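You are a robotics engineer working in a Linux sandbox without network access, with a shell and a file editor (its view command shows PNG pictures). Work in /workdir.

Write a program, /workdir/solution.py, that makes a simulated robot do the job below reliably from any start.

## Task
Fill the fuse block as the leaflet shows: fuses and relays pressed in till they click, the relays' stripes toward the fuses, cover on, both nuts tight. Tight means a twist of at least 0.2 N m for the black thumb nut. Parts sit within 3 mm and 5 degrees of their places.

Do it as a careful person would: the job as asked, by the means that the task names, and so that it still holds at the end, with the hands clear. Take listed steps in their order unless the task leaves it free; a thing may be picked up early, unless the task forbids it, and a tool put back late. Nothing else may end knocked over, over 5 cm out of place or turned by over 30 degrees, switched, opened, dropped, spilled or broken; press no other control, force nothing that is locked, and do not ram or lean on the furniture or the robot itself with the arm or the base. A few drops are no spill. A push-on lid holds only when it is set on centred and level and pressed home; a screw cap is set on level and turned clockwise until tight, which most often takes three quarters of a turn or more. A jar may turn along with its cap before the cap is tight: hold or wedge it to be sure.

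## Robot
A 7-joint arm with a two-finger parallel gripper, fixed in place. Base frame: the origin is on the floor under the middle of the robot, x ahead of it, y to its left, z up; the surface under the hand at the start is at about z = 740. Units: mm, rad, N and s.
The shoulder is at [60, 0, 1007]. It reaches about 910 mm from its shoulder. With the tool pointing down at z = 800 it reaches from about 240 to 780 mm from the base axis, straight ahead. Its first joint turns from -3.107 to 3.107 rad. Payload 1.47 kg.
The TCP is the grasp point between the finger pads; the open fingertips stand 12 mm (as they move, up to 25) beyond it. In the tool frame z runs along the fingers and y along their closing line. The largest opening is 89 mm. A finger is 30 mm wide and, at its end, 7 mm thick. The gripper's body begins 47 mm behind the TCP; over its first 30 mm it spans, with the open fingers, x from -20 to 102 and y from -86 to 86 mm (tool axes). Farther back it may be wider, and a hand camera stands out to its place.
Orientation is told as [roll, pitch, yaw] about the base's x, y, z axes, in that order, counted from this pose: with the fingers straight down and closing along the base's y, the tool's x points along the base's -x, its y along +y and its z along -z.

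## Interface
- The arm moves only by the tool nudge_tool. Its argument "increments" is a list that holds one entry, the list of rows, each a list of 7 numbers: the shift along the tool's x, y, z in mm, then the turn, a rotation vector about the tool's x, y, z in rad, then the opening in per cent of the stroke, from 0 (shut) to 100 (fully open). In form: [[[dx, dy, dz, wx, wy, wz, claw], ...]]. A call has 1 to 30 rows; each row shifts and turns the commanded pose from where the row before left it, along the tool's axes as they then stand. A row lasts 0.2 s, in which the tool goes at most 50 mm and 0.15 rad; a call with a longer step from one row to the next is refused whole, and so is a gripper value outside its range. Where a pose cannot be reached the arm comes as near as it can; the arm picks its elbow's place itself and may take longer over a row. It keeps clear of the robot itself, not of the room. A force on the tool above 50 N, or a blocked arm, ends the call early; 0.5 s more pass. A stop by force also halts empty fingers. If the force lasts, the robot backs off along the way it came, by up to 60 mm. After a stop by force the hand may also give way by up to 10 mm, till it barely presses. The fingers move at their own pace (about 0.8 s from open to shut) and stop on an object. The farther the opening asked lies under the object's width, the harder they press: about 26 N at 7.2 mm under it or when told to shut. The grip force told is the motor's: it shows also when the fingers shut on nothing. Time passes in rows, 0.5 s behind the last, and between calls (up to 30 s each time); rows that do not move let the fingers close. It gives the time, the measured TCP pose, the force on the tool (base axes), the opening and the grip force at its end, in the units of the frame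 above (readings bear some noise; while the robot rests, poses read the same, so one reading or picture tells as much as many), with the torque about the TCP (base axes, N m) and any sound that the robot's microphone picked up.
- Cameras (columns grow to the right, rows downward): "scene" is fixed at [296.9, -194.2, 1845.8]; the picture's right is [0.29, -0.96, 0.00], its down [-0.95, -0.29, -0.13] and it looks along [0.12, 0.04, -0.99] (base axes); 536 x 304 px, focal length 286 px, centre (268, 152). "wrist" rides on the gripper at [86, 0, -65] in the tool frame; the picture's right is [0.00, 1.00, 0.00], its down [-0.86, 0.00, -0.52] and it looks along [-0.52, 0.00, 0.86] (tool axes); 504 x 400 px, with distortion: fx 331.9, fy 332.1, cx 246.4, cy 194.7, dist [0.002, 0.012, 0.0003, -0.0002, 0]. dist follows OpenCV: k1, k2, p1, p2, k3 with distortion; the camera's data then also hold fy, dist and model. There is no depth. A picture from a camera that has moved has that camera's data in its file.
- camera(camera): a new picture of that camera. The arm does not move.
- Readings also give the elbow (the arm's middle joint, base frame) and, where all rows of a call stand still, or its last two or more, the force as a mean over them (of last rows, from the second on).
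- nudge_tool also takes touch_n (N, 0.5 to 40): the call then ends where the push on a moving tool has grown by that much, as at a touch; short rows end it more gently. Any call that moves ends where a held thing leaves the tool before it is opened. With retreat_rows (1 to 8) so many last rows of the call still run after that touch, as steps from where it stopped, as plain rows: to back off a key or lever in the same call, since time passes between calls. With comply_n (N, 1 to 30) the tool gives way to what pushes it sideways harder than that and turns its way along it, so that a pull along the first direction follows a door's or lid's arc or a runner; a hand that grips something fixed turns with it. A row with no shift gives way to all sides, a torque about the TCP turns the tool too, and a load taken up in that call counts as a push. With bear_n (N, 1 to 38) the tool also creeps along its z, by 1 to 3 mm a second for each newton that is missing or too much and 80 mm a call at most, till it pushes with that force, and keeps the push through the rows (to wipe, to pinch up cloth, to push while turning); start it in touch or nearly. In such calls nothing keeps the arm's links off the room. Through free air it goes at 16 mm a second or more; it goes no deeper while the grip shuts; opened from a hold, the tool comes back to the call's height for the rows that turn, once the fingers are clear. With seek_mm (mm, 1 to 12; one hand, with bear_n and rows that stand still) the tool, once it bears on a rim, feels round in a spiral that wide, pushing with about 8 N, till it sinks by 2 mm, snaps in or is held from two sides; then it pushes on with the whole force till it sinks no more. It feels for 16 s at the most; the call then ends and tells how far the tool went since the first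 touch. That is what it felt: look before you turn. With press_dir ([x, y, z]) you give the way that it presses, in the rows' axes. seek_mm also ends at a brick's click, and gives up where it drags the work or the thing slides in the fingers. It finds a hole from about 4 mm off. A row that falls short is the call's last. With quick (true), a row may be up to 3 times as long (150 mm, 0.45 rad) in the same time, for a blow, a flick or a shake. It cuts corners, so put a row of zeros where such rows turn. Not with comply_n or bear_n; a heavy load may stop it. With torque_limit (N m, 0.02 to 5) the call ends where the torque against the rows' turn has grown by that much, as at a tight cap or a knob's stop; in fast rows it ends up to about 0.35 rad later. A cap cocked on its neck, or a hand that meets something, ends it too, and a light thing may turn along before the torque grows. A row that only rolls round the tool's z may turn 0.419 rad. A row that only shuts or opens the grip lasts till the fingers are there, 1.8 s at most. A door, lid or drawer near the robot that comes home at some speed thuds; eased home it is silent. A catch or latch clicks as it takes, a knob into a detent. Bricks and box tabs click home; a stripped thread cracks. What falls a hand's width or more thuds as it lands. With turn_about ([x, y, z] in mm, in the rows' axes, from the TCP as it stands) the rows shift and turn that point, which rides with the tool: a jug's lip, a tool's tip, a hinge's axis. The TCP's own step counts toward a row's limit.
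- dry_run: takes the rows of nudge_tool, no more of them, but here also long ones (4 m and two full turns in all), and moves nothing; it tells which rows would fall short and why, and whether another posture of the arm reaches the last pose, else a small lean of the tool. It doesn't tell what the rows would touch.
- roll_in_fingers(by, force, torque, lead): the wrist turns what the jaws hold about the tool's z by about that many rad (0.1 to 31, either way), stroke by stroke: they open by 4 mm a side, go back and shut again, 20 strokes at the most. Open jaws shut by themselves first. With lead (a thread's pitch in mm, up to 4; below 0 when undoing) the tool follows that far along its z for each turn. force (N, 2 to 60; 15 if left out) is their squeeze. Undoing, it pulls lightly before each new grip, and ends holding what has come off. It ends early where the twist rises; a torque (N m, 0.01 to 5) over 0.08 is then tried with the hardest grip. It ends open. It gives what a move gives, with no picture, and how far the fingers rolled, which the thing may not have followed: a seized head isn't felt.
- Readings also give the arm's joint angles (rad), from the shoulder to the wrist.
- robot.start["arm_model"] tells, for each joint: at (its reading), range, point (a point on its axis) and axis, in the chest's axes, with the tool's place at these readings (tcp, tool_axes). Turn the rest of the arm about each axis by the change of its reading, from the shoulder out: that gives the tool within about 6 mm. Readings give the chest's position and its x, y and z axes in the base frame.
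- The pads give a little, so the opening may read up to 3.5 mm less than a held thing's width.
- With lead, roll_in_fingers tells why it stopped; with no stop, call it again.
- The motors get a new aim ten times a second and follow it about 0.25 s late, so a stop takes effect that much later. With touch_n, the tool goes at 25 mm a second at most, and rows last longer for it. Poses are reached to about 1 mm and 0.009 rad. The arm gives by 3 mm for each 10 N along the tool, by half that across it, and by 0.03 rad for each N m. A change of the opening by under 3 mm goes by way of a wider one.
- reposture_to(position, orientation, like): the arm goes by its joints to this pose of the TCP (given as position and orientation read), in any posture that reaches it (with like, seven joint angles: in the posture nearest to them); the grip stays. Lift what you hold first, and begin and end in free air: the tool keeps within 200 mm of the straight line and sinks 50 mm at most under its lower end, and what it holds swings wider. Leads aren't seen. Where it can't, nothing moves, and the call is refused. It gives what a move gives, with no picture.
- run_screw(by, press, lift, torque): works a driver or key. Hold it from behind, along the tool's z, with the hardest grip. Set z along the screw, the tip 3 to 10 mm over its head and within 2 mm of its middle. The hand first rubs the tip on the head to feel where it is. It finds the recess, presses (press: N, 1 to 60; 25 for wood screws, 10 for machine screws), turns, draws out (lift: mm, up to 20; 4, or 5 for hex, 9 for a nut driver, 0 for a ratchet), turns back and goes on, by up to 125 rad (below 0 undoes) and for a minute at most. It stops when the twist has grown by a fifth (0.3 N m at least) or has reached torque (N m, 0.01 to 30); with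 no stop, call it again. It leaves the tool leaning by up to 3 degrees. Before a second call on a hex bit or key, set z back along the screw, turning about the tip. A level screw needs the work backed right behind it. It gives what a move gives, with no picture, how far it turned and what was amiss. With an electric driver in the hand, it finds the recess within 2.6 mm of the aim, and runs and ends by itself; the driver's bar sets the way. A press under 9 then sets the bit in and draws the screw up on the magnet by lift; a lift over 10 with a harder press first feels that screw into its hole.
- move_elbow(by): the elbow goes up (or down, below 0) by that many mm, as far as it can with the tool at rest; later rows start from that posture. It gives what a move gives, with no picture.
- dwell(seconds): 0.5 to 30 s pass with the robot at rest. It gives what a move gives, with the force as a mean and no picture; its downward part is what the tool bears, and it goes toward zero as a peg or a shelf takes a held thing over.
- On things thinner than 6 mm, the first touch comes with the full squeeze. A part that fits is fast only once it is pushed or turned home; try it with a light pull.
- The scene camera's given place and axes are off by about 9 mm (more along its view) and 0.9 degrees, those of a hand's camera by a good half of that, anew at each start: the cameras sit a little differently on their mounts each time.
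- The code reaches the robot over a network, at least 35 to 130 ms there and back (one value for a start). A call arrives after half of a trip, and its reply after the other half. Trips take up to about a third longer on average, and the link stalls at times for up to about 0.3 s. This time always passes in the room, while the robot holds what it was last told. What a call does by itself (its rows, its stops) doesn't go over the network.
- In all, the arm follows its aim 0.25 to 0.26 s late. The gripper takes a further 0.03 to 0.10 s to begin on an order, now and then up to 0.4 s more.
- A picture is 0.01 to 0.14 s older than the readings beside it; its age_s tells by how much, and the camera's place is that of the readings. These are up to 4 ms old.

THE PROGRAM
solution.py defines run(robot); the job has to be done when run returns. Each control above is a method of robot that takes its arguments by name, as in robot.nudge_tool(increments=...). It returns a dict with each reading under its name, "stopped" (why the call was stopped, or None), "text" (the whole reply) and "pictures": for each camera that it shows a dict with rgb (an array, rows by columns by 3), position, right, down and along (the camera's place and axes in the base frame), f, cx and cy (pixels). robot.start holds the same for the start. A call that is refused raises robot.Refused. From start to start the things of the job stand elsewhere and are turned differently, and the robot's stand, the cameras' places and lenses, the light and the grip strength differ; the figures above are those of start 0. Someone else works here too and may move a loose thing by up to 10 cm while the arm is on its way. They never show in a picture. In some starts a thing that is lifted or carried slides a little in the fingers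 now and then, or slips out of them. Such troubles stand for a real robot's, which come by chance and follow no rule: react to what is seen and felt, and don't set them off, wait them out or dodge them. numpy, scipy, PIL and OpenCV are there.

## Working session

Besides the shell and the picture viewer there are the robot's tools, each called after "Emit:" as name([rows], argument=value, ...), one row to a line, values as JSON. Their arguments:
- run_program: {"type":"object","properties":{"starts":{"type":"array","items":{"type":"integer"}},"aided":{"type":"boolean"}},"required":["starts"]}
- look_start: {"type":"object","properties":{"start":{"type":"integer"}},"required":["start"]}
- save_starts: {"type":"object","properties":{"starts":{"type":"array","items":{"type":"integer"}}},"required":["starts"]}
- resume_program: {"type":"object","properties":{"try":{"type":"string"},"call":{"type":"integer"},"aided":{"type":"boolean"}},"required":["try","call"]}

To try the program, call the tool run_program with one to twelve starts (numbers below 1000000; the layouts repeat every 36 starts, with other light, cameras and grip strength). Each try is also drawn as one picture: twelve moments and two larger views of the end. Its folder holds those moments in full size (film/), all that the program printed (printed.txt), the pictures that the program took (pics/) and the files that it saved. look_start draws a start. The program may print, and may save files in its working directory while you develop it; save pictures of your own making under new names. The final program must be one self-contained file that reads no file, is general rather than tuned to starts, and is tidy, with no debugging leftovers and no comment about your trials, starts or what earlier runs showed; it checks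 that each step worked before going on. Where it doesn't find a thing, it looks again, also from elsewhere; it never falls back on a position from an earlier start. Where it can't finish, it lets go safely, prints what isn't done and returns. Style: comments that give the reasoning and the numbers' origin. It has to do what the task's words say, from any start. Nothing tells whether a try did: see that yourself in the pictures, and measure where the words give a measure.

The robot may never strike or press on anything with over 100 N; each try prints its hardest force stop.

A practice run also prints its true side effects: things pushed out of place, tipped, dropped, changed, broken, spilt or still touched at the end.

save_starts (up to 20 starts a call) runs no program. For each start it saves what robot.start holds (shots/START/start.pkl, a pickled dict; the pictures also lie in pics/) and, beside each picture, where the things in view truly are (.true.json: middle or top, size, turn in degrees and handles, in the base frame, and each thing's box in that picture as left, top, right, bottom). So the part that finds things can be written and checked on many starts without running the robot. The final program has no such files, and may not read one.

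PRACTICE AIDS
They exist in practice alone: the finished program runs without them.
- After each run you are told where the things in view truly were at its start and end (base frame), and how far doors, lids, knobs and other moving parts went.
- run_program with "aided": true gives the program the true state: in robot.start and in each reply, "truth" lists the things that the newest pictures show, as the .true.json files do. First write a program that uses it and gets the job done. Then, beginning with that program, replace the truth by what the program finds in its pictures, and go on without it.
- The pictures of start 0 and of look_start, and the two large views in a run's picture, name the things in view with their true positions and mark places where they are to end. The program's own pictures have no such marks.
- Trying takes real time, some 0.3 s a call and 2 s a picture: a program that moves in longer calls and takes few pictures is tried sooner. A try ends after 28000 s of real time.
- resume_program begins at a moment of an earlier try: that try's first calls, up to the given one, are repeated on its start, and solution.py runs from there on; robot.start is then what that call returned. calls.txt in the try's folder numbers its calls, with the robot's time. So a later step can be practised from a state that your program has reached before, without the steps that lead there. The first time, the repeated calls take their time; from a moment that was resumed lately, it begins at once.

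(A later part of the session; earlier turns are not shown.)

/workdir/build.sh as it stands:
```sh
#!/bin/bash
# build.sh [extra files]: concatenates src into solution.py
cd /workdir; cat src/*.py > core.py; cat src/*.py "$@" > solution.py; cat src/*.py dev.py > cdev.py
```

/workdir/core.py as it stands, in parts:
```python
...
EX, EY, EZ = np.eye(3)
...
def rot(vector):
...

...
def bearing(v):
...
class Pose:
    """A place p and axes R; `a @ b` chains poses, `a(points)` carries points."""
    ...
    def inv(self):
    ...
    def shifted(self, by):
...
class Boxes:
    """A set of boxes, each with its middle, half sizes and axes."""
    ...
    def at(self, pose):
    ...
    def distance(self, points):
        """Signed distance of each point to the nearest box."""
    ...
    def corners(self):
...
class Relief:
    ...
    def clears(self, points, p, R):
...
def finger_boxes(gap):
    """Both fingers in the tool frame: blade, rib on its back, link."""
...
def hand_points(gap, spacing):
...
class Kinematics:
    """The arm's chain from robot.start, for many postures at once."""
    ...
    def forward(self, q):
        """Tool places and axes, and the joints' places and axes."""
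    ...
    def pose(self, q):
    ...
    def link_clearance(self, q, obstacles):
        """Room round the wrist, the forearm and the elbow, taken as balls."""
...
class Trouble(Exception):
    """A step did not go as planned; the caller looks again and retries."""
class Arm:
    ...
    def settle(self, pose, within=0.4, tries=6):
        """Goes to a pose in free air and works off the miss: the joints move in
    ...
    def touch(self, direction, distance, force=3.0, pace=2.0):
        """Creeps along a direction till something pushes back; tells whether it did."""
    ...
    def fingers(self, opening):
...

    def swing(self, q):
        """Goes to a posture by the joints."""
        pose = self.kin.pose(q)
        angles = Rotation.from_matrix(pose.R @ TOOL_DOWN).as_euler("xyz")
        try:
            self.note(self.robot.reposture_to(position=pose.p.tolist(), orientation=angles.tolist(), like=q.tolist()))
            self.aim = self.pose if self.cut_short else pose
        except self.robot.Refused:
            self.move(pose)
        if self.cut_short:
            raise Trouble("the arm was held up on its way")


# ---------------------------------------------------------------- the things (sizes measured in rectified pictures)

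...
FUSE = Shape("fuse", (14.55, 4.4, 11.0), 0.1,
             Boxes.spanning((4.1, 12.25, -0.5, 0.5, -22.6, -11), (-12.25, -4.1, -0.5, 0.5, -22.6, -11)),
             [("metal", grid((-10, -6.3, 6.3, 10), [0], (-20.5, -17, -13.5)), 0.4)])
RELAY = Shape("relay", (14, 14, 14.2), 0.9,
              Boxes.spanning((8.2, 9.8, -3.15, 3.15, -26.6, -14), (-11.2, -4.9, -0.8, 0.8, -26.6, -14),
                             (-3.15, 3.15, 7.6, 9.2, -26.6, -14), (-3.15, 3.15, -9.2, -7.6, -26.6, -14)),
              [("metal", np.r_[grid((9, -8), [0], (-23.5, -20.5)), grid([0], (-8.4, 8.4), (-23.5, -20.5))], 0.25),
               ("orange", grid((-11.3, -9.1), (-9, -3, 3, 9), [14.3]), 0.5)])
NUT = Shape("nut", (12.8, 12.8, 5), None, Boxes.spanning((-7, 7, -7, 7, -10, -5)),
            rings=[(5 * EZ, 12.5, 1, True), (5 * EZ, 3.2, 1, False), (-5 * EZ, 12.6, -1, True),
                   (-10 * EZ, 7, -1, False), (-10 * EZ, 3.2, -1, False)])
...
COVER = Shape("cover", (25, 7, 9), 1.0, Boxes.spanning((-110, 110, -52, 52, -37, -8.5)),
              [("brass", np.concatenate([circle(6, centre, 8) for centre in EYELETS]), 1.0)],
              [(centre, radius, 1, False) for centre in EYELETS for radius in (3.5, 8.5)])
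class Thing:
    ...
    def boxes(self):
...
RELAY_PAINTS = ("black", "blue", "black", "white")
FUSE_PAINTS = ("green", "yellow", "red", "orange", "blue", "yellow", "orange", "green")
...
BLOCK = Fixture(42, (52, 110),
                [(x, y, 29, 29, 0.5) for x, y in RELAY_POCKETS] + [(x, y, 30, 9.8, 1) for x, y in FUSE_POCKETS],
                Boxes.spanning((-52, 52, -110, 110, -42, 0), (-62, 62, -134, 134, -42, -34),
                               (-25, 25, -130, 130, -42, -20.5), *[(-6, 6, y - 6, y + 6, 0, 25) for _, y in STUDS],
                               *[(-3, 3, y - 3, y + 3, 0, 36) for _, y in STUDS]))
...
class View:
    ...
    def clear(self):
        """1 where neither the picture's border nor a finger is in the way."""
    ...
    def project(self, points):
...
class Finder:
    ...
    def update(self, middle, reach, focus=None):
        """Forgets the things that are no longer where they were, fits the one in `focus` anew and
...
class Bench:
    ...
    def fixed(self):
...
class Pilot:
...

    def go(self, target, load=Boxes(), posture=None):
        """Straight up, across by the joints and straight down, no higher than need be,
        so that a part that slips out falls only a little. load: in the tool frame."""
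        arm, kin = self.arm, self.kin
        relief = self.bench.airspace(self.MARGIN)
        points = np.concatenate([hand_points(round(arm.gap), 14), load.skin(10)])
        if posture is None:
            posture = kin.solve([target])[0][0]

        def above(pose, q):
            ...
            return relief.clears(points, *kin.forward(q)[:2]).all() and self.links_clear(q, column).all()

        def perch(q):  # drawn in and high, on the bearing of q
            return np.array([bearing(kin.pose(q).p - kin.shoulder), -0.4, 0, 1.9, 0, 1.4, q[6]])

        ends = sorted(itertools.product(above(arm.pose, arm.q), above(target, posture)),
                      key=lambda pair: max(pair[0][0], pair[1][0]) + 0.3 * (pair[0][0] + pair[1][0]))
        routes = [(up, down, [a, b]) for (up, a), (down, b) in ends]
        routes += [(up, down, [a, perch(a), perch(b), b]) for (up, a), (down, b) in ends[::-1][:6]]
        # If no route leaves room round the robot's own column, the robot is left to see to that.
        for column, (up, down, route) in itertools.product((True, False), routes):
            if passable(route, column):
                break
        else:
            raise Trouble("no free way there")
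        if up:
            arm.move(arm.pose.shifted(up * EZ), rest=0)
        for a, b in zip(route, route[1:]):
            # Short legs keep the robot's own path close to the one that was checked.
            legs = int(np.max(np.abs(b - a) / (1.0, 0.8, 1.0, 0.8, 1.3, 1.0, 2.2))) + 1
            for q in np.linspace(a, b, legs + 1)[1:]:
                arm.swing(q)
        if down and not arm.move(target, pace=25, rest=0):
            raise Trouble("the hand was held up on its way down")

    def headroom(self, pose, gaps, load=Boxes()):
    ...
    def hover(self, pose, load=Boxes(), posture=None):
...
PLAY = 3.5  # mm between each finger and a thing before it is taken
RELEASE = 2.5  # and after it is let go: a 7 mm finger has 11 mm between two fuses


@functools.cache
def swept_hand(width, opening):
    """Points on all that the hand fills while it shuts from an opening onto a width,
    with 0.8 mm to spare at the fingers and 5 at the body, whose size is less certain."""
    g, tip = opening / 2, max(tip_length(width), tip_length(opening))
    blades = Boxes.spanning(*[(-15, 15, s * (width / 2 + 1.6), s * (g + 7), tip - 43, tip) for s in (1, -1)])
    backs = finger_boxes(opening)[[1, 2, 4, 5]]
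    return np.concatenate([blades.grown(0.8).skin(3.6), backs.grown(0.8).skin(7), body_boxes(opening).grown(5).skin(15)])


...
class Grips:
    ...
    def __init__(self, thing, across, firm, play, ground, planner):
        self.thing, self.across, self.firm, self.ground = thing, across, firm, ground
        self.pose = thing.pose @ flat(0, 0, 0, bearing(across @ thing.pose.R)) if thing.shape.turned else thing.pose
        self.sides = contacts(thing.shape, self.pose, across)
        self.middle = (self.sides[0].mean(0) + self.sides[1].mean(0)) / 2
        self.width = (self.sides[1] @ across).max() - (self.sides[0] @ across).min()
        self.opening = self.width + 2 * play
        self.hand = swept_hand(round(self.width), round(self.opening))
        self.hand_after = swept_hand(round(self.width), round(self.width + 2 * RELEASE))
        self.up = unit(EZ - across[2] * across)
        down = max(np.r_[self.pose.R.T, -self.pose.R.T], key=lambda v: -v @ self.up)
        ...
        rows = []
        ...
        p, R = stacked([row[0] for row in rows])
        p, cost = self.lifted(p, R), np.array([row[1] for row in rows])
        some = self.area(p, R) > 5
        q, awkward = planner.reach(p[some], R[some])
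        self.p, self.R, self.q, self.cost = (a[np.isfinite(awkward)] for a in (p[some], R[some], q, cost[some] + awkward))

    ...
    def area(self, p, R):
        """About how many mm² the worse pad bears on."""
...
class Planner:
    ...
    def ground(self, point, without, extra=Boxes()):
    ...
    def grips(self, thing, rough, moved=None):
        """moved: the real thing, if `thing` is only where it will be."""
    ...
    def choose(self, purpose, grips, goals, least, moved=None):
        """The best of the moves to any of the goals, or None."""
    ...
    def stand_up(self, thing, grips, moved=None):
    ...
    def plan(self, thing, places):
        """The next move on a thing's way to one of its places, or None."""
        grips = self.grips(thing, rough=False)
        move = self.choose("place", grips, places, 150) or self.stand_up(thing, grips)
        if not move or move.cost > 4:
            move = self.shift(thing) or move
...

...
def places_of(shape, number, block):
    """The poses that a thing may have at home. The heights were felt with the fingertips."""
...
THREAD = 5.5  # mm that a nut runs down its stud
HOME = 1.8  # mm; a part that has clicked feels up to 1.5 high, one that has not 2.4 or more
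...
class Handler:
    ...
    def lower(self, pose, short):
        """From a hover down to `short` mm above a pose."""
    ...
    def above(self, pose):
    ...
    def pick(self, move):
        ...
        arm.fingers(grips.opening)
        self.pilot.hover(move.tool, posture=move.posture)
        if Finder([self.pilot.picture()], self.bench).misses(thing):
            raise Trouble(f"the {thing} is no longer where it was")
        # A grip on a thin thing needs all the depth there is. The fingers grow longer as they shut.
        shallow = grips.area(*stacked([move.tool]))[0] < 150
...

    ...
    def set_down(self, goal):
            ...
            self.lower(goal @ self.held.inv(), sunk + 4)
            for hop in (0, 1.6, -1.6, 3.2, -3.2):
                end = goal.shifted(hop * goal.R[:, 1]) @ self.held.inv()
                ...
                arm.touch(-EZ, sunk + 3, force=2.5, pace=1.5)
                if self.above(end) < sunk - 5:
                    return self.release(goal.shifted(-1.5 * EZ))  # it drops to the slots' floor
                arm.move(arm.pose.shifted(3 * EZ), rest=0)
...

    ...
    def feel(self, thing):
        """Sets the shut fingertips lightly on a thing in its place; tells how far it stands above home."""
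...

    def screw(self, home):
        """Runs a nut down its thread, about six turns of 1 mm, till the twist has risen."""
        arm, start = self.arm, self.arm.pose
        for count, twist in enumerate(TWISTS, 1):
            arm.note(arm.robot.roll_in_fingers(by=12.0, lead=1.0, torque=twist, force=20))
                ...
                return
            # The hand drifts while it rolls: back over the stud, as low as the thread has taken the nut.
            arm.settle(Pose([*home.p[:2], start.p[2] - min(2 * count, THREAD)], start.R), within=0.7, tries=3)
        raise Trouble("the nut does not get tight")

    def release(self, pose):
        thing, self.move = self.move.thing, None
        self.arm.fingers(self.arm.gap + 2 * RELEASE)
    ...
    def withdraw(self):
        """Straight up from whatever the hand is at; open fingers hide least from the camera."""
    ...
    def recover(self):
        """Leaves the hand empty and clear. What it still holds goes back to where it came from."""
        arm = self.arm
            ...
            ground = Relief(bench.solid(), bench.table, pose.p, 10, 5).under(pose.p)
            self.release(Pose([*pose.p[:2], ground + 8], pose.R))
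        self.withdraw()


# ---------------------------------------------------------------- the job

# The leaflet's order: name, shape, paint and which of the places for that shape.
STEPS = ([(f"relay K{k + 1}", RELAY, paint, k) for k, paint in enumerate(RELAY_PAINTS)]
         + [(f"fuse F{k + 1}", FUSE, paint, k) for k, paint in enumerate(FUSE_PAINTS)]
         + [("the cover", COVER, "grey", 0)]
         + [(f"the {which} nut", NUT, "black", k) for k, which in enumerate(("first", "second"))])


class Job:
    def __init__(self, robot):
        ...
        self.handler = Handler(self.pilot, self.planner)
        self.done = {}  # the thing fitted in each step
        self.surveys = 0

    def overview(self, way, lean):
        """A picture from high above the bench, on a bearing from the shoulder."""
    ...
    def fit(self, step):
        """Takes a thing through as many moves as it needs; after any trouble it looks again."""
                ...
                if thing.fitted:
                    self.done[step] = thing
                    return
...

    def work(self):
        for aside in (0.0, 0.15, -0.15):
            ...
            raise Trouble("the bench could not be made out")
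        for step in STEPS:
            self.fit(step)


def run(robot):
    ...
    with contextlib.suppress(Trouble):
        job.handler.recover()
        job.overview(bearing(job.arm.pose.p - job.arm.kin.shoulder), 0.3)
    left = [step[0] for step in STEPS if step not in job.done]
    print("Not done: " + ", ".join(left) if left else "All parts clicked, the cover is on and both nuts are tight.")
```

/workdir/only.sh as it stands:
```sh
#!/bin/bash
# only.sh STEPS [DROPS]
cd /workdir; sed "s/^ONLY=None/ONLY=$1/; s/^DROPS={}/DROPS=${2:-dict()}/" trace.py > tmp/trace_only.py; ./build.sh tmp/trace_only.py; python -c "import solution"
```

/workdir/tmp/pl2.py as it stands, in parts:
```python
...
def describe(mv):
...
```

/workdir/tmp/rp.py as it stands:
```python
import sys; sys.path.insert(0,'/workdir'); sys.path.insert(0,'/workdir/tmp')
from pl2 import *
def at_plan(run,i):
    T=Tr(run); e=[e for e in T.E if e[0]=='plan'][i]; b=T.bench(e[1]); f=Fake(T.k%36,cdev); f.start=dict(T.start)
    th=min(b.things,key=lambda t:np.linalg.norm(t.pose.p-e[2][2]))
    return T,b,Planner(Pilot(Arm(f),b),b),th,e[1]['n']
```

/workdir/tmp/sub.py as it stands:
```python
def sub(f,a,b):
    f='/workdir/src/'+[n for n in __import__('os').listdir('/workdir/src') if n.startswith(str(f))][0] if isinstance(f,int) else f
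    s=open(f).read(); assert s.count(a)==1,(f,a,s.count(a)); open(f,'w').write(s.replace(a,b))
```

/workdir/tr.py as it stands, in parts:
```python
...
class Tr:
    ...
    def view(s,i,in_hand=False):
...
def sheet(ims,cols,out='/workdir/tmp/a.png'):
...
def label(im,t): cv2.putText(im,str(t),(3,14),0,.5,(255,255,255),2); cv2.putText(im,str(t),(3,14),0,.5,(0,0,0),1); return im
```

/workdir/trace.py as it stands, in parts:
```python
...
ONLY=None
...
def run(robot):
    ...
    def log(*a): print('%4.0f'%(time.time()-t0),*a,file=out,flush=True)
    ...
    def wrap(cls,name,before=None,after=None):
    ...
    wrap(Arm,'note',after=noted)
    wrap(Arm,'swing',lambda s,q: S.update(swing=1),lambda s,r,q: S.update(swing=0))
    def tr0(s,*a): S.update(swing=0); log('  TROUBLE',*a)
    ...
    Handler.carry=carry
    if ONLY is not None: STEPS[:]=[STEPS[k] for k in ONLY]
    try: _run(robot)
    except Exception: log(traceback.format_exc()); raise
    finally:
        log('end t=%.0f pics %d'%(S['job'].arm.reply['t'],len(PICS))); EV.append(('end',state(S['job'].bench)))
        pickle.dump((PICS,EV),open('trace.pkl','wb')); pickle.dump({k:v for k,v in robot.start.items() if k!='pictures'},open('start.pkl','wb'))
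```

Emit:
resume_program(try="033_start94", call=133, aided=true)

```text
start 94: the program ran to its end; ended at 211 s after 12 calls; force stops 0; side effects: fb relay1 is still touched; picture: runs/035_start94/film.png
truly, at the start (base frame, mm): clear cover middle [529.0, 355.0, 763.0], turned -108.0 degrees; black relay middle [443.0, -44.0, 760.0], turned -132.0 degrees; blue relay middle [431.0, -217.0, 754.0], turned 164.0 degrees; black relay middle [513.0, -432.0, 760.0], turned 168.0 degrees; white relay middle [670.0, -264.0, 760.0], turned -173.0 degrees; green blade fuse middle [502.0, -379.0, 744.0], turned -106.0 degrees; yellow blade fuse middle [808.0, -232.0, 744.0], turned 124.0 degrees; red blade fuse middle [364.0, -195.0, 744.0], turned 67.0 degrees; orange blade fuse middle [501.0, 7.0, 750.0], turned 0.0 degrees; blue blade fuse middle [396.0, -258.0, 744.0], turned -84.0 degrees; yellow blade fuse middle [392.0, -106.0, 744.0], turned -95.0 degrees; orange blade fuse middle [430.0, 31.0, 744.0], turned 10.0 degrees; green blade fuse middle [626.0, -110.0, 751.0], turned 90.0 degrees; black thumb nut middle [374.0, -37.0, 747.0], turned -31.0 degrees; black thumb nut middle [676.0, 47.0, 747.0], turned -90.0 degrees
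truly, at the end (base frame, mm): clear cover middle [529.0, 355.0, 763.0], turned -108.0 degrees; black relay middle [597.0, 93.0, 782.0], turned -90.0 degrees; blue relay middle [397.0, -368.0, 888.0], turned 90.0 degrees; black relay middle [513.0, -432.0, 760.0], turned 168.0 degrees; white relay middle [670.0, -264.0, 760.0], turned -173.0 degrees; green blade fuse middle [502.0, -379.0, 744.0], turned -106.0 degrees; yellow blade fuse middle [808.0, -232.0, 744.0], turned 124.0 degrees; red blade fuse middle [364.0, -195.0, 744.0], turned 67.0 degrees; orange blade fuse middle [501.0, 7.0, 750.0], turned 0.0 degrees; blue blade fuse middle [396.0, -258.0, 744.0], turned -84.0 degrees; yellow blade fuse middle [392.0, -106.0, 744.0], turned -95.0 degrees; orange blade fuse middle [430.0, 31.0, 744.0], turned 10.0 degrees; green blade fuse middle [626.0, -110.0, 751.0], turned 90.0 degrees; black thumb nut middle [374.0, -37.0, 747.0], turned -31.0 degrees; black thumb nut middle [676.0, 47.0, 747.0], turned -90.0 degrees
0.3333333333333333 off 26.577725358115227 sink 0.0
0.6666666666666666 off 57.685794082152995 sink 0.0
1 off 110.56578213393713 sink 18.46730420892709
ok [-0.59 -0.01 -0.39  2.55 -1.41 -0.17  0.94] [ 0.04 -0.01 -0.03  0.01  0.06  0.   -0.06] None
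ok [-0.64  0.07 -0.35  2.41 -1.25  0.03  0.91] [ 0.08  0.   -0.08  0.    0.01 -0.01 -0.02] None
ok [-0.68  0.16 -0.32  2.26 -1.08  0.24  0.87] [ 0.01  0.   -0.01 -0.    0.01  0.   -0.01] None
ok [-0.72  0.24 -0.28  2.11 -0.91  0.44  0.84] [ 0.04  0.01 -0.04  0.    0.01 -0.01 -0.01] None
ok [-0.77  0.33 -0.24  1.97 -0.74  0.64  0.8 ] [-0.01  0.    0.01 -0.   -0.    0.   -0.  ] None
ok [-0.81  0.41 -0.21  1.82 -0.57  0.85  0.77] [ 0.01 -0.   -0.01  0.    0.   -0.    0.  ] None
ok [-0.85  0.5  -0.17  1.68 -0.4   1.05  0.73] [ 0.02  0.   -0.02  0.    0.01 -0.   -0.  ] None
ok [-0.9   0.58 -0.13  1.53 -0.23  1.26  0.7 ] [ 0.02  0.   -0.02 -0.01  0.01  0.   -0.01] None
ok [-0.94  0.67 -0.1   1.39 -0.07  1.46  0.66] [ 0.01 -0.   -0.01  0.    0.   -0.01 -0.  ] None
ok [-0.98  0.75 -0.06  1.24  0.1   1.66  0.63] [-0.   -0.    0.    0.   -0.   -0.    0.01] None
ok [-1.03  0.84 -0.03  1.1   0.27  1.87  0.59] [ 0. -0. -0.  0.  0. -0.  0.] None
ok [-1.07  0.92  0.01  0.95  0.44  2.07  0.56] [-0.02  0.    0.04  0.   -0.03 -0.01  0.02] None
```

```bash
cd /workdir && sed -n '/relay K1/,/relay K2/p' runs/033_start87/trace.txt | cut -c1-170; for k in 87 106; do echo --- $k; grep -B10 "does not go into the holder" runs/033_start$k/trace.txt | cut -c1-170; done; for k in 82 83 85 87 89 90 91 98 100 102 106; do echo "--- $k"; grep -E "TROUBLE|CUT|LOST|heard|survey.*\{|search|shove|SWING|NONE" runs/033_start$k/trace.txt | cut -c1-130; done
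```

```text
 166 == relay K1 t=102
 178  measure #23+2 black relay [630.1 -15.2 760. ] d [-0.1 -0.1  0.1] zax 0.20 g0.83 
 179  plan table w28 34>-45 A543 c0.7 [412.3 253.1 767.1]
 185     touch5 [-0.  -0.1 25.7]   
 185   TROUBLE something is in the hand's way
 185   recover gap 35.1 [637.9  -8.7 800.9]
 194  measure #26+2 black relay [623.8 -15.4 760.7] d [-6.3 -0.2  0.8] zax 0.19 g0.85 
 196  plan table w28 -35>45 A546 c0.9 [412.3 253.1 767.1]
 202     touch5 [ 1.6  0.2 26.2]   
 202   TROUBLE something is in the hand's way
 202   recover gap 34.8 [633.7  -8.9 801.9]
 212  measure #29+2 black relay [622.4 -15.9 760.3] d [-1.4 -0.5 -0.4] zax 0.23 g0.75 
 214  plan table w28 33>-45 A546 c2.2 [412.3 253.1 767.1]
 220     touch5 [ 1.1  0.4 27.6]   
 220   TROUBLE something is in the hand's way
 220   recover gap 35.4 [631.5  -9.6 803.2]
 228  measure #32+2 black relay [622.  -15.3 760.3] d [-0.4  0.6 -0. ] zax 0.21 g0.78 
 229  plan table w28 -34>45 A169 c2.2 [412.3 253.1 767.1]
 241     touch3 [-0.2 -0.  -0.6] free  
 243   pick #35 hover 0.00/0.00 e [ 0.7  0.4 -0.1] gap 28.0 true-held [0.3 0.  0.3] tilt 76
 248   hold #36  true-held [-0.1  0.6  1.2] tilt 1
 251     touch2 [ 1.2 -0.5  1.1]   
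 258  measure #37+2 black relay [413.5 254.7 767.1] d [1.1 1.6 0. ] zax 1.00 g0.88 
 258  plan place w28 0>0 A560 c0.4 [597.3 194.  788.6]
 264     touch3 [-0.2  0.6 -1.1] free  
 266   pick #40 hover 0.96/1.00 e [-0.3  0.9  0.2] gap 28.5 true-held [-0.8  0.3 -0.6] tilt 0
 276   hold #41  true-held [-2.8 -0.2 -0.5] tilt 0
 281     touch4 [ 0.8 -0.  10.8]   
 285     seek [-1.1 -2.9  4.8]    it sank and bears again, or is held from t
 289     touch3 [0.8 0.4 5.2]   
 291     touch27 [1.2 0.1 3.3]   
 295     touch36 [ 1.3  0.2 -0.1]  snap 
 298 == relay K2 t=284
--- 87
 823  measure #105+2 blue fuse [ 493.4 -338.7  744.9] d [1.3 0.3 0. ] zax 0.00 g0.81 
 823  plan slot w29 52>-38 A58 c1.6 [ 520.  -223.   770.1]
 837     touch3 [-0.  -1.4 -1.3]   
 842   pick #108 hover 1.34/1.00 e [-0.2 -1.4 -0.3] gap 29.1 true-held [ 1.1 -0.8  0.3] tilt 90
 855   hold #109  true-held [-3.7 -0.5  2.8] tilt 5
 865     touch2 [0.5 0.5 9.2]   
 872     touch2 [ 0.3 -1.4  9.2]   
 877     touch2 [-0.1  1.4  9.2]   
 888     touch2 [ 0.2 -2.8  9.2]   
 894     touch2 [0.3 2.3 9.1]   
 895   TROUBLE the fuse does not go into the holder
--- 106
 785  measure #98+2 orange fuse [512.3 -13.8 745. ] d [-0.2 -0.2  0. ] zax -0.00 g0.91 
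 785  plan slot w29 52>-38 A58 c1.8 [ 569.  -173.7  770.2]
 799     touch3 [ 0.2  1.2 -1.3]   
 805   pick #101 hover 1.34/1.00 e [ 0.1  0.9 -0.3] gap 29.3 true-held [ 0.5 -1.2  1.2] tilt 90
 817   hold #102  true-held [-1.3 -1.1  1.3] tilt 1
 828     touch2 [0.7 0.7 9.8]   
 834     touch2 [-0.4 -1.2  6.4]   
 842     touch2 [1.3 2.7 9.3]   
 854     touch2 [-1.  -3.7  9.3]   
 866     touch2 [0.2 3.5 9.8]   
 867   TROUBLE the fuse does not go into the holder
--- 82
--- 83
 217     touch27 [ 2.1 -0.1  0.3]  snap CUT stopped in row 12: the force on the tool passed its limit at 50 N (the readings are fr
--- 85
 614   TROUBLE the red fuse is no longer where it was
--- 87
 185   TROUBLE something is in the hand's way
 202   TROUBLE something is in the hand's way
 220   TROUBLE something is in the hand's way
 895   TROUBLE the fuse does not go into the holder
1092   TROUBLE the yellow fuse is no longer where it was
1105  measure #123+2 yellow fuse LOST [ 439.8 -198.5  744.9] {'yellow fuse': -1}
1118 search [ 439.8 -198.5  744.9] 
2000     CUT n: row 2 (row 2: joint 7 at its end (1 is at the shoulder); short by 1.0 mm and 0.105 rad)
2077     CUT n: row 6 (row 6: joint 7 at its end (1 is at the shoulder); short by 1.0 mm and 0.122 rad)
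--- 89
 170   TROUBLE the black relay is no longer where it was
--- 90
--- 91
 207   TROUBLE the blue relay is no longer where it was
 215  measure #32+2 blue relay LOST [729.  -83.3 767.3] {'blue relay': -1}
 232 search [729.  -83.3 767.3] 
 473   TROUBLE the white relay does not go into its place
 474     heard pop
 479   TROUBLE something is in the hand's way
 591   TROUBLE the white relay does not go into its place
 615   TROUBLE something is in the hand's way
--- 98
--- 100
 290  measure #38+3 white relay LOST [ 606.3 -182.2  767.2] {'white relay': -1}
 301 search [ 606.3 -182.2  767.2] 
 616  plan shove 0 [ 0.9 -0.4  0. ] 60.00000000000001 DRAG
--- 102
 517  measure #63+2 yellow fuse LOST [ 691.2 -249.8  744.6] {'yellow fuse': -1}
 530 search [ 691.2 -249.8  744.6] 
--- 106
 183 survey {'black relay': -1}
 254 survey {'black relay': -1}
 867   TROUBLE the fuse does not go into the holder
```

```bash
cd /workdir && cat > tmp/d87.py <<'E'
from rp import *
np.set_printoptions(suppress=True,precision=2,linewidth=200)
T,b,P,th,n=at_plan('033_start87',0)
mv=P.plan(th,places_of(RELAY,0,b.fixtures[BLOCK])); print(describe(mv),mv.tool.p,'\n',mv.tool.R,'\n',th.pose.R, mv.grips.across)
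ims=[]
for i in (23,24,25):
    v=T.view(i); im=v.rgb[...,::-1].copy()
    for bx,col in ((th.boxes[:1],(0,255,255)),(finger_boxes(mv.grips.opening).at(mv.tool.shifted(25.7*EZ))[[0,3]],(255,0,255))):
      for c in v.project(bx.corners()):
        for a,bb in ((0,1),(0,2),(0,4),(1,3),(1,5),(2,3),(2,6),(3,7),(4,5),(4,6),(5,7),(6,7)):
            cv2.line(im,tuple(int(x) for x in c[a]),tuple(int(x) for x in c[bb]),col,1)
    ims.append(label(im,i))
ims.append(label(T.view(26).rgb[...,::-1].copy(),26))
sheet(ims,2)
tool=mv.tool.shifted(25.7*EZ); pts=tool(hand_points(35,4))
for name,bx in (('fixed',b.fixed()),('fur',b.furniture),('self',th.boxes))+tuple((str(t),t.boxes) for t in b.things):
    d=bx.distance(pts)
    if d.min()<25: print(name,d.min().round(1),tool.inv()(pts[d.argmin()]))
print(P.kin.link_clearance(mv.posture[None],b.furniture))
E
cd tmp; python d87.py
```

```text
table(w28 34>-45 A543 c0.7) [637.94  -8.58 775.18] 
 [[-0.41 -0.8  -0.43]
 [-0.74  0.57 -0.37]
 [ 0.54  0.17 -0.83]] 
 [[-0.01 -0.8   0.59]
 [ 0.26  0.57  0.78]
 [-0.97  0.17  0.2 ]] [-0.8   0.57  0.17]
fixed 10.0 [-15.    24.5   12.01]
self -0.8 [-11.25 -17.5   23.74]
black relay -0.8 [-11.25 -17.5   23.74]
[32.93]
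```

View /workdir/tmp/a.png

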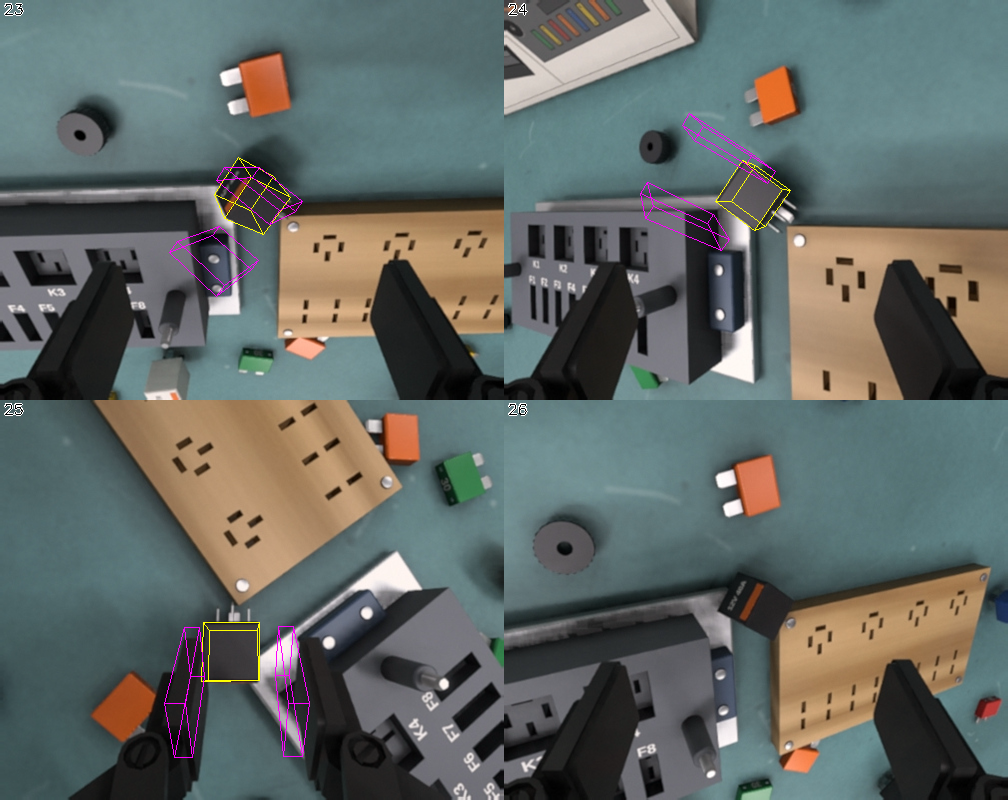

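```bash
cd /workdir && cp -r src tmp/src_033 && cat > tmp/e1.py <<'E'
from sub import sub
# planner
sub(70,'''RELEASE = 2.5  # and after it is let go: a 7 mm finger has 11 mm between two fuses
''','''RELEASE = 2.5  # and after it is let go: a 7 mm finger has 11 mm between two fuses
ENTRY = 30  # mm, a relay's height: so far the fingers go in along the faces of a thing that lies aslant
''')
sub(70,'''    """Points on all that the hand fills while it shuts from an opening onto a width,
    with 0.8 mm to spare at the fingers and 5 at the body, whose size is less certain."""''','''    """Points on all that the hand fills while it shuts from an opening onto a width and a little past it,
    so that no neighbour is pinched too; with 0.8 mm to spare at the fingers and 5 at the body, whose size is less certain."""''')
sub(70,"s * (width / 2 + 1.6), s * (g + 7)","s * (width / 2 - 1), s * (g + 7)")
sub(70,"        some = self.area(p, R) > 5\n","        some = (self.area(p, R) > 5) & ground.clears(self.hand, p + ENTRY * self.up, R)\n")
sub(70,'''        move = self.choose("place", grips, places, 150) or self.stand_up(thing, grips)
''','''        # A relay that is held by less than half of its face tips in the fingers as it feels for its pocket.
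        move = self.choose("place", grips, places, 300 if thing.shape is RELAY else 150) or self.stand_up(thing, grips)
''')
# handler
sub(75,'''        self.pilot.hover(move.tool, posture=move.posture)
        if Finder''','''        entry = move.tool.shifted(ENTRY * grips.up)
        self.pilot.hover(entry.shifted(-ENTRY * EZ), posture=move.posture)
        if Finder''')
sub(75,'''        # A grip on a thin thing needs all''','''        self.lower(entry, 0)
        # A grip on a thin thing needs all''')
sub(75,"for hop in (0, 1.6, -1.6, 3.2, -3.2):","for hop in (0, 1.6, -1.6, 3.2, -3.2, 4.8, -4.8):")
sub(75,'''                if self.above(end) < sunk - 5:
''','''                if sunk - 5 < self.above(end) < sunk - 1.5:  # in the slots' mouths, but rubbing
                    arm.touch(-EZ, self.above(end), force=6, pace=1.5)
                if self.above(end) < sunk - 5:
''')
sub(75,'''        arm, start = self.arm, self.arm.pose
        for count''','''        arm, start, wrist = self.arm, self.arm.pose, self.arm.q[6]
        for count''')
sub(75,'''            # The hand drifts while it rolls: back over the stud, as low as the thread has taken the nut.
            arm.settle(Pose([*home.p[:2], start.p[2] - min(2 * count, THREAD)], start.R), within=0.7, tries=3)
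''','''            # The hand drifts while it rolls: back over the stud, as low as the thread has taken the nut.
            # The wrist may have gone more than half a turn, so it is led back by way of the middle.
            over = (*home.p[:2], start.p[2] - min(2 * count, THREAD))
            arm.move(Pose(over, start.R @ rot((arm.q[6] - wrist) / 2 * EZ)), rest=0)
            arm.settle(Pose(over, start.R), within=0.7, tries=3)
''')
sub(75,'''    def screw(self, home):''','''    def still_home(self, move):
        """Feels once more for the part that a move has fitted."""
        self.arm.fingers(0)
        self.pilot.hover(move.end, posture=move.end_posture)
        with contextlib.suppress(Trouble):
            return self.feel(move.thing) < HOME + 1

    def screw(self, home):''')
sub(75,'''        """Leaves the hand empty and clear. What it still holds goes back to where it came from."""''','''        """Leaves the hand empty and the arm at ease. What it still holds goes back to where it came from."""''')
sub(75,'''            self.release(Pose([*pose.p[:2], ground + 8], pose.R))
        self.withdraw()
''','''            self.release(Pose([*pose.p[:2], ground + 8], pose.R))
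        self.withdraw()
        with contextlib.suppress(Trouble):
            self.pilot.retreat()
''')
# arm
sub(20,'''    def swing(self, q):
        """Goes to a posture by the joints."""''','''    def swing(self, q, halvings=3):
        """Goes to a posture by the joints. A leg for which the robot finds no way often goes in halves."""''')
sub(20,'''        except self.robot.Refused:
            self.move(pose)
''','''        except self.robot.Refused:
            if halvings:
                self.swing((self.q + q) / 2, halvings - 1)
                self.swing(q, halvings - 1)
            else:
                self.move(pose)
''')
# pilot
sub(60,'''        def perch(q):  # drawn in and high, on the bearing of q
            return np.array([bearing(kin.pose(q).p - kin.shoulder), -0.4, 0, 1.9, 0, 1.4, q[6]])

''','')
sub(60,"[a, perch(a), perch(b), b]","[a, self.perch(a), self.perch(b), b]")
sub(60,'''    def go(self, target, load=Boxes(), posture=None):''','''    def perch(self, q):
        """An easy posture, drawn in and high, on the bearing of q."""
        return np.array([bearing(self.kin.pose(q).p - self.kin.shoulder), -0.4, 0, 1.9, 0, 1.4, np.clip(q[6], -2.5, 2.5)])

    def follow(self, route):
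        """Short legs keep the robot's own path close to the one that was checked."""
        for a, b in zip(route, route[1:]):
            legs = int(np.max(np.abs(b - a) / (1.0, 0.8, 1.0, 0.8, 1.3, 1.0, 2.2))) + 1
            for q in np.linspace(a, b, legs + 1)[1:]:
                self.arm.swing(q)

    def go(self, target, load=Boxes(), posture=None):''')
sub(60,'''        for a, b in zip(route, route[1:]):
            # Short legs keep the robot's own path close to the one that was checked.
            legs = int(np.max(np.abs(b - a) / (1.0, 0.8, 1.0, 0.8, 1.3, 1.0, 2.2))) + 1
            for q in np.linspace(a, b, legs + 1)[1:]:
                arm.swing(q)
        if down and not arm.move(target, pace=25, rest=0):
            raise Trouble("the hand was held up on its way down")
''','''        self.follow(route)
        if down and not arm.move(target, pace=25, rest=0):
            raise Trouble("the hand was held up on its way down")

    def retreat(self):
        """To the perch. From a posture with joints at their ends no route can be worked out:
        then the hand first goes as high as it will."""
        arm, perch = self.arm, self.perch(self.arm.q)
        try:
            self.go(self.kin.pose(perch), posture=perch)
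        except Trouble:
            arm.move(arm.pose.shifted(150 * EZ), pace=25, rest=0)
            self.follow([arm.q, perch])
''')
# job
sub(80,'''STEPS = ([(f"relay K{k + 1}", RELAY, paint, k) for k, paint in enumerate(RELAY_PAINTS)]
         + [(f"fuse F{k + 1}", FUSE, paint, k) for k, paint in enumerate(FUSE_PAINTS)]
         + [("the cover", COVER, "grey", 0)]
         + [(f"the {which} nut", NUT, "black", k) for k, which in enumerate(("first", "second"))])
''','''RELAY_STEPS = [(f"relay K{k + 1}", RELAY, paint, k) for k, paint in enumerate(RELAY_PAINTS)]
FUSE_STEPS = [(f"fuse F{k + 1}", FUSE, paint, k) for k, paint in enumerate(FUSE_PAINTS)]
CLOSING_STEPS = [("the cover", COVER, "grey", 0), ("the first nut", NUT, "black", 0), ("the second nut", NUT, "black", 1)]
STEPS = RELAY_STEPS + FUSE_STEPS + CLOSING_STEPS
''')
sub(80,"self.done = {}  # the thing fitted in each step","self.done = {}  # the move that finished each step")
sub(80,"self.done[step] = thing","self.done[step] = move")
sub(80,'''    def work(self):''','''    def fill(self, steps):
        """Fits the parts of these steps and then feels over them all: one may have been pulled out by a later move."""
        for _ in range(3):
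            for step in steps:
                if step not in self.done:
                    self.fit(step)
            for step in steps:
                if not self.handler.still_home(self.done[step]):
                    print(f"{step[0]}: it has come out again")
                    self.done.pop(step).thing.fitted = False
            self.handler.withdraw()
            if all(step in self.done for step in steps):
                return
        raise Trouble("the parts do not stay in")

    def work(self):''')
sub(80,'''        for step in STEPS:
            self.fit(step)
''','''        self.fill(RELAY_STEPS)
        self.fill(RELAY_STEPS + FUSE_STEPS)
        for step in CLOSING_STEPS:
            self.fit(step)
''')
sub(80,'''        job.handler.recover()
        job.overview(bearing(job.arm.pose.p - job.arm.kin.shoulder), 0.3)
''','''        job.handler.recover()
''')
sub('/workdir/trace.py',"    if ONLY is not None: STEPS[:]=[STEPS[k] for k in ONLY]\n","""    if ONLY is not None:
        keep=[STEPS[k] for k in ONLY]
        for L in (STEPS,RELAY_STEPS,FUSE_STEPS,CLOSING_STEPS): L[:]=[s for s in L if s in keep]
    wrap(Handler,'still_home',after=lambda s,r,mv: log('  home?',mv.thing,r,'%.1f'%(s.arm.pose.p-S['ref']().p)[2]))
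    rep=robot.reposture_to
    def reposture_to(**k):
        try: return rep(**k)
        except robot.Refused as e: log('    REFUSED',S['job'].arm.q,np.array(k['like']),str(e)[:60]); raise
    robot.reposture_to=reposture_to
""")
sub('/workdir/trace.py',"wrap(Arm,'swing',lambda s,q: S.update(swing=1),lambda s,r,q: S.update(swing=0))","wrap(Arm,'swing',lambda s,*a: S.update(swing=1),lambda s,r,*a: S.update(swing=0))")
E
cd tmp && python e1.py && cd .. && ./only.sh None && cd tmp && python - <<'E'
from rp import *
T=Tr('033_start94'); k=Kinematics(T.start); q=np.array([[0,.3,0,1.6,0,1.2,0.]]); p,R,_,ax=k.forward(q); print('axis7.toolz',ax[0,6]@R[0][:,2])
print(k.pose(np.array([0,-0.4,0,1.9,0,1.4,0])).p,k.pose(np.array([0,-0.4,0,1.9,0,1.4,0])).R.round(2))
E
sed -n '/relay K1/,/relay K3/p' ../runs/033_start106/trace.txt | grep -vE "touch|seek" | cut -c1-150; grep -n "survey\|search" -A3 ../runs/033_start106/trace.txt | tail -8 | cut -c1-150
```

```text
axis7.toolz 1.0
[ 463.23   -0.15 1177.39] [[ 0.97 -0.    0.24]
 [-0.   -1.   -0.  ]
 [ 0.24  0.   -0.97]]
 183 == relay K1 t=104
 254 survey {'black relay': -1}
 342 survey 
 348  measure #43+2 black relay [571.2  52.1 775. ] d [ 0.  -0.1 -0.6] zax 1.00 g0.89 
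 349  plan place w28 0>0 A560 c0.3 [646.2 243.3 788.7]
 357   pick #46 hover 0.56/1.00 e [ 0.7 -0.2  0.3] gap 28.2 true-held [-0.7 -0.6 -0.8] tilt 0
 363   hold #47  true-held [ 0.6 -0.8 -0.5] tilt 0
 385 == relay K2 t=290
 390  measure #48+2 blue relay [723.7  27.2 767.2] d [-0.2 -0.1  0. ] zax 1.00 g0.82 
 391  plan place w28 0>0 A560 c0.3 [646.2 201.3 788.7]
 397   pick #51 hover 0.95/1.00 e [-0.3 -0.2  0.2] gap 28.0 true-held [ 1.5 -1.1 -0.6] tilt 0
 404   hold #52  true-held [ 0.4 -0.2 -0. ] tilt 0
 430 == relay K3 t=354
1: 183 survey {'black relay': -1}
2- 183 == relay K1 t=104
3: 254 survey {'black relay': -1}
4: 342 survey 
5- 348  measure #43+2 black relay [571.2  52.1 775. ] d [ 0.  -0.1 -0.6] zax 1.00 g0.89 
6- 349  plan place w28 0>0 A560 c0.3 [646.2 243.3 788.7]
7- 355     touch3 [ 0.6 -0.2  0.1] free  
```

```bash
cd /workdir
cd tmp && cp ../cdev.py /tmp/cdev_snapshot.py && (nohup python pl2.py "[72,73,74,39,76,77,78,79,80,81,82,83,84,85,86,87,52,89]" > pl_a.txt 2>&1 &) ; (nohup python pl2.py "[90,91,56,57,94,59,60,61,98,63,100,65,102,67,68,69,106,35]" > pl_b.txt 2>&1 &) ; sleep 420; cat pl_a.txt pl_b.txt | cut -c1-260 | grep -v moves | grep -B1 "^  " | grep -v "^--"; tail -n2 pl_a.txt pl_b.txt
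```

```text
== 90
  yellow fuse  d384 slot(w29 45>-45 A49 c3.2) place(w9 0>0 A261 c0.3)
== 57 MISSING black thumb nut [316.0, 40.0, 747.0] 0 MISSING black thumb nut [342.0, 240.0, 747.0] 0
  yellow fuse  d599 push(0 [-0.  1.] x[-0.7  0.7] L29 z742.1) table(w29 12>12 A49 c2.2) slot(w29 52>-38 A58 c1.6) place(w9 0>0 A261 c0.3)
  orange fuse  d577 slot(w29 tight -26>52 A52 c3.8) place(w9 0>0 A261 c0.3)
== 100
  orange fuse  d560 push(0 [ 0.9 -0.4] x[ 1. -0.] L60 z757.9) table(w29 0>0 A180 c0.6) slot(w29 52>-38 A58 c1.6) place(w9 0>0 A261 c0.3)
== 102
  red fuse     d543 slot(w29 58>-32 A66 c3.4) place(w9 0>0 A261 c0.3)
== 67
  green fuse   d375 slot(w29 45>-45 A49 c3.3) place(w9 0>0 A261 c0.3)
Traceback (most recent call last):
  File "/workdir/tmp/pl2.py", line 31, in <module>
    b,P,T=setup(k); print('==',k,*(detect(b,T) if T else ())); total=0
          ~~~~~^^^
  File "/workdir/tmp/pl2.py", line 11, in setup
    import pl; return pl.setup(k)+(None,)
                      ~~~~~~~~^^^
  File "/workdir/tmp/pl.py", line 7, in setup
    b,v,n,tr,st=dataset(k); F=Finder(v[n-10:],b); b.bare=F.bare(b.fixtures[BLOCK]((-60,-50,0)),(290,580))
                ~~~~~~~^^^
  File "/workdir/ds.py", line 7, in dataset
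    run=RUNS[k]; mp,mR,fx,table,mat,n=pickle.load(open(run+'/cal.pkl','rb'))
                                                  ~~~~^^^^^^^^^^^^^^^^^^^^^
==> pl_a.txt <==

==> pl_b.txt <==
                                                  ~~~~^^^^^^^^^^^^^^^^^^^^^
FileNotFoundError: [Errno 2] No such file or directory: 'runs/018_start35/cal.pkl'
```

```bash
cd /workdir; cat tmp/pl_a.txt | tail -40; ps aux | grep pl2 | head; wc -l src/*.py solution.py; cat only.sh build.sh
```

```text
agent     9101  0.0  0.0   4320  2644 ?        S    05:28   0:00 grep pl2
   184 src/10_base.py
   209 src/20_hand.py
   143 src/30_shapes.py
   164 src/40_see.py
   118 src/50_fix.py
    89 src/52_paint.py
   266 src/54_find.py
   169 src/60_move.py
   286 src/70_plan.py
   236 src/75_work.py
   193 src/80_job.py
  2159 solution.py
  4216 total
#!/bin/bash
# only.sh STEPS [DROPS]
cd /workdir; sed "s/^ONLY=None/ONLY=$1/; s/^DROPS={}/DROPS=${2:-dict()}/" trace.py > tmp/trace_only.py; ./build.sh tmp/trace_only.py; python -c "import solution"
#!/bin/bash
# build.sh [extra files]: concatenates src into solution.py
cd /workdir; cat src/*.py > core.py; cat src/*.py "$@" > solution.py; cat src/*.py dev.py > cdev.py
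```

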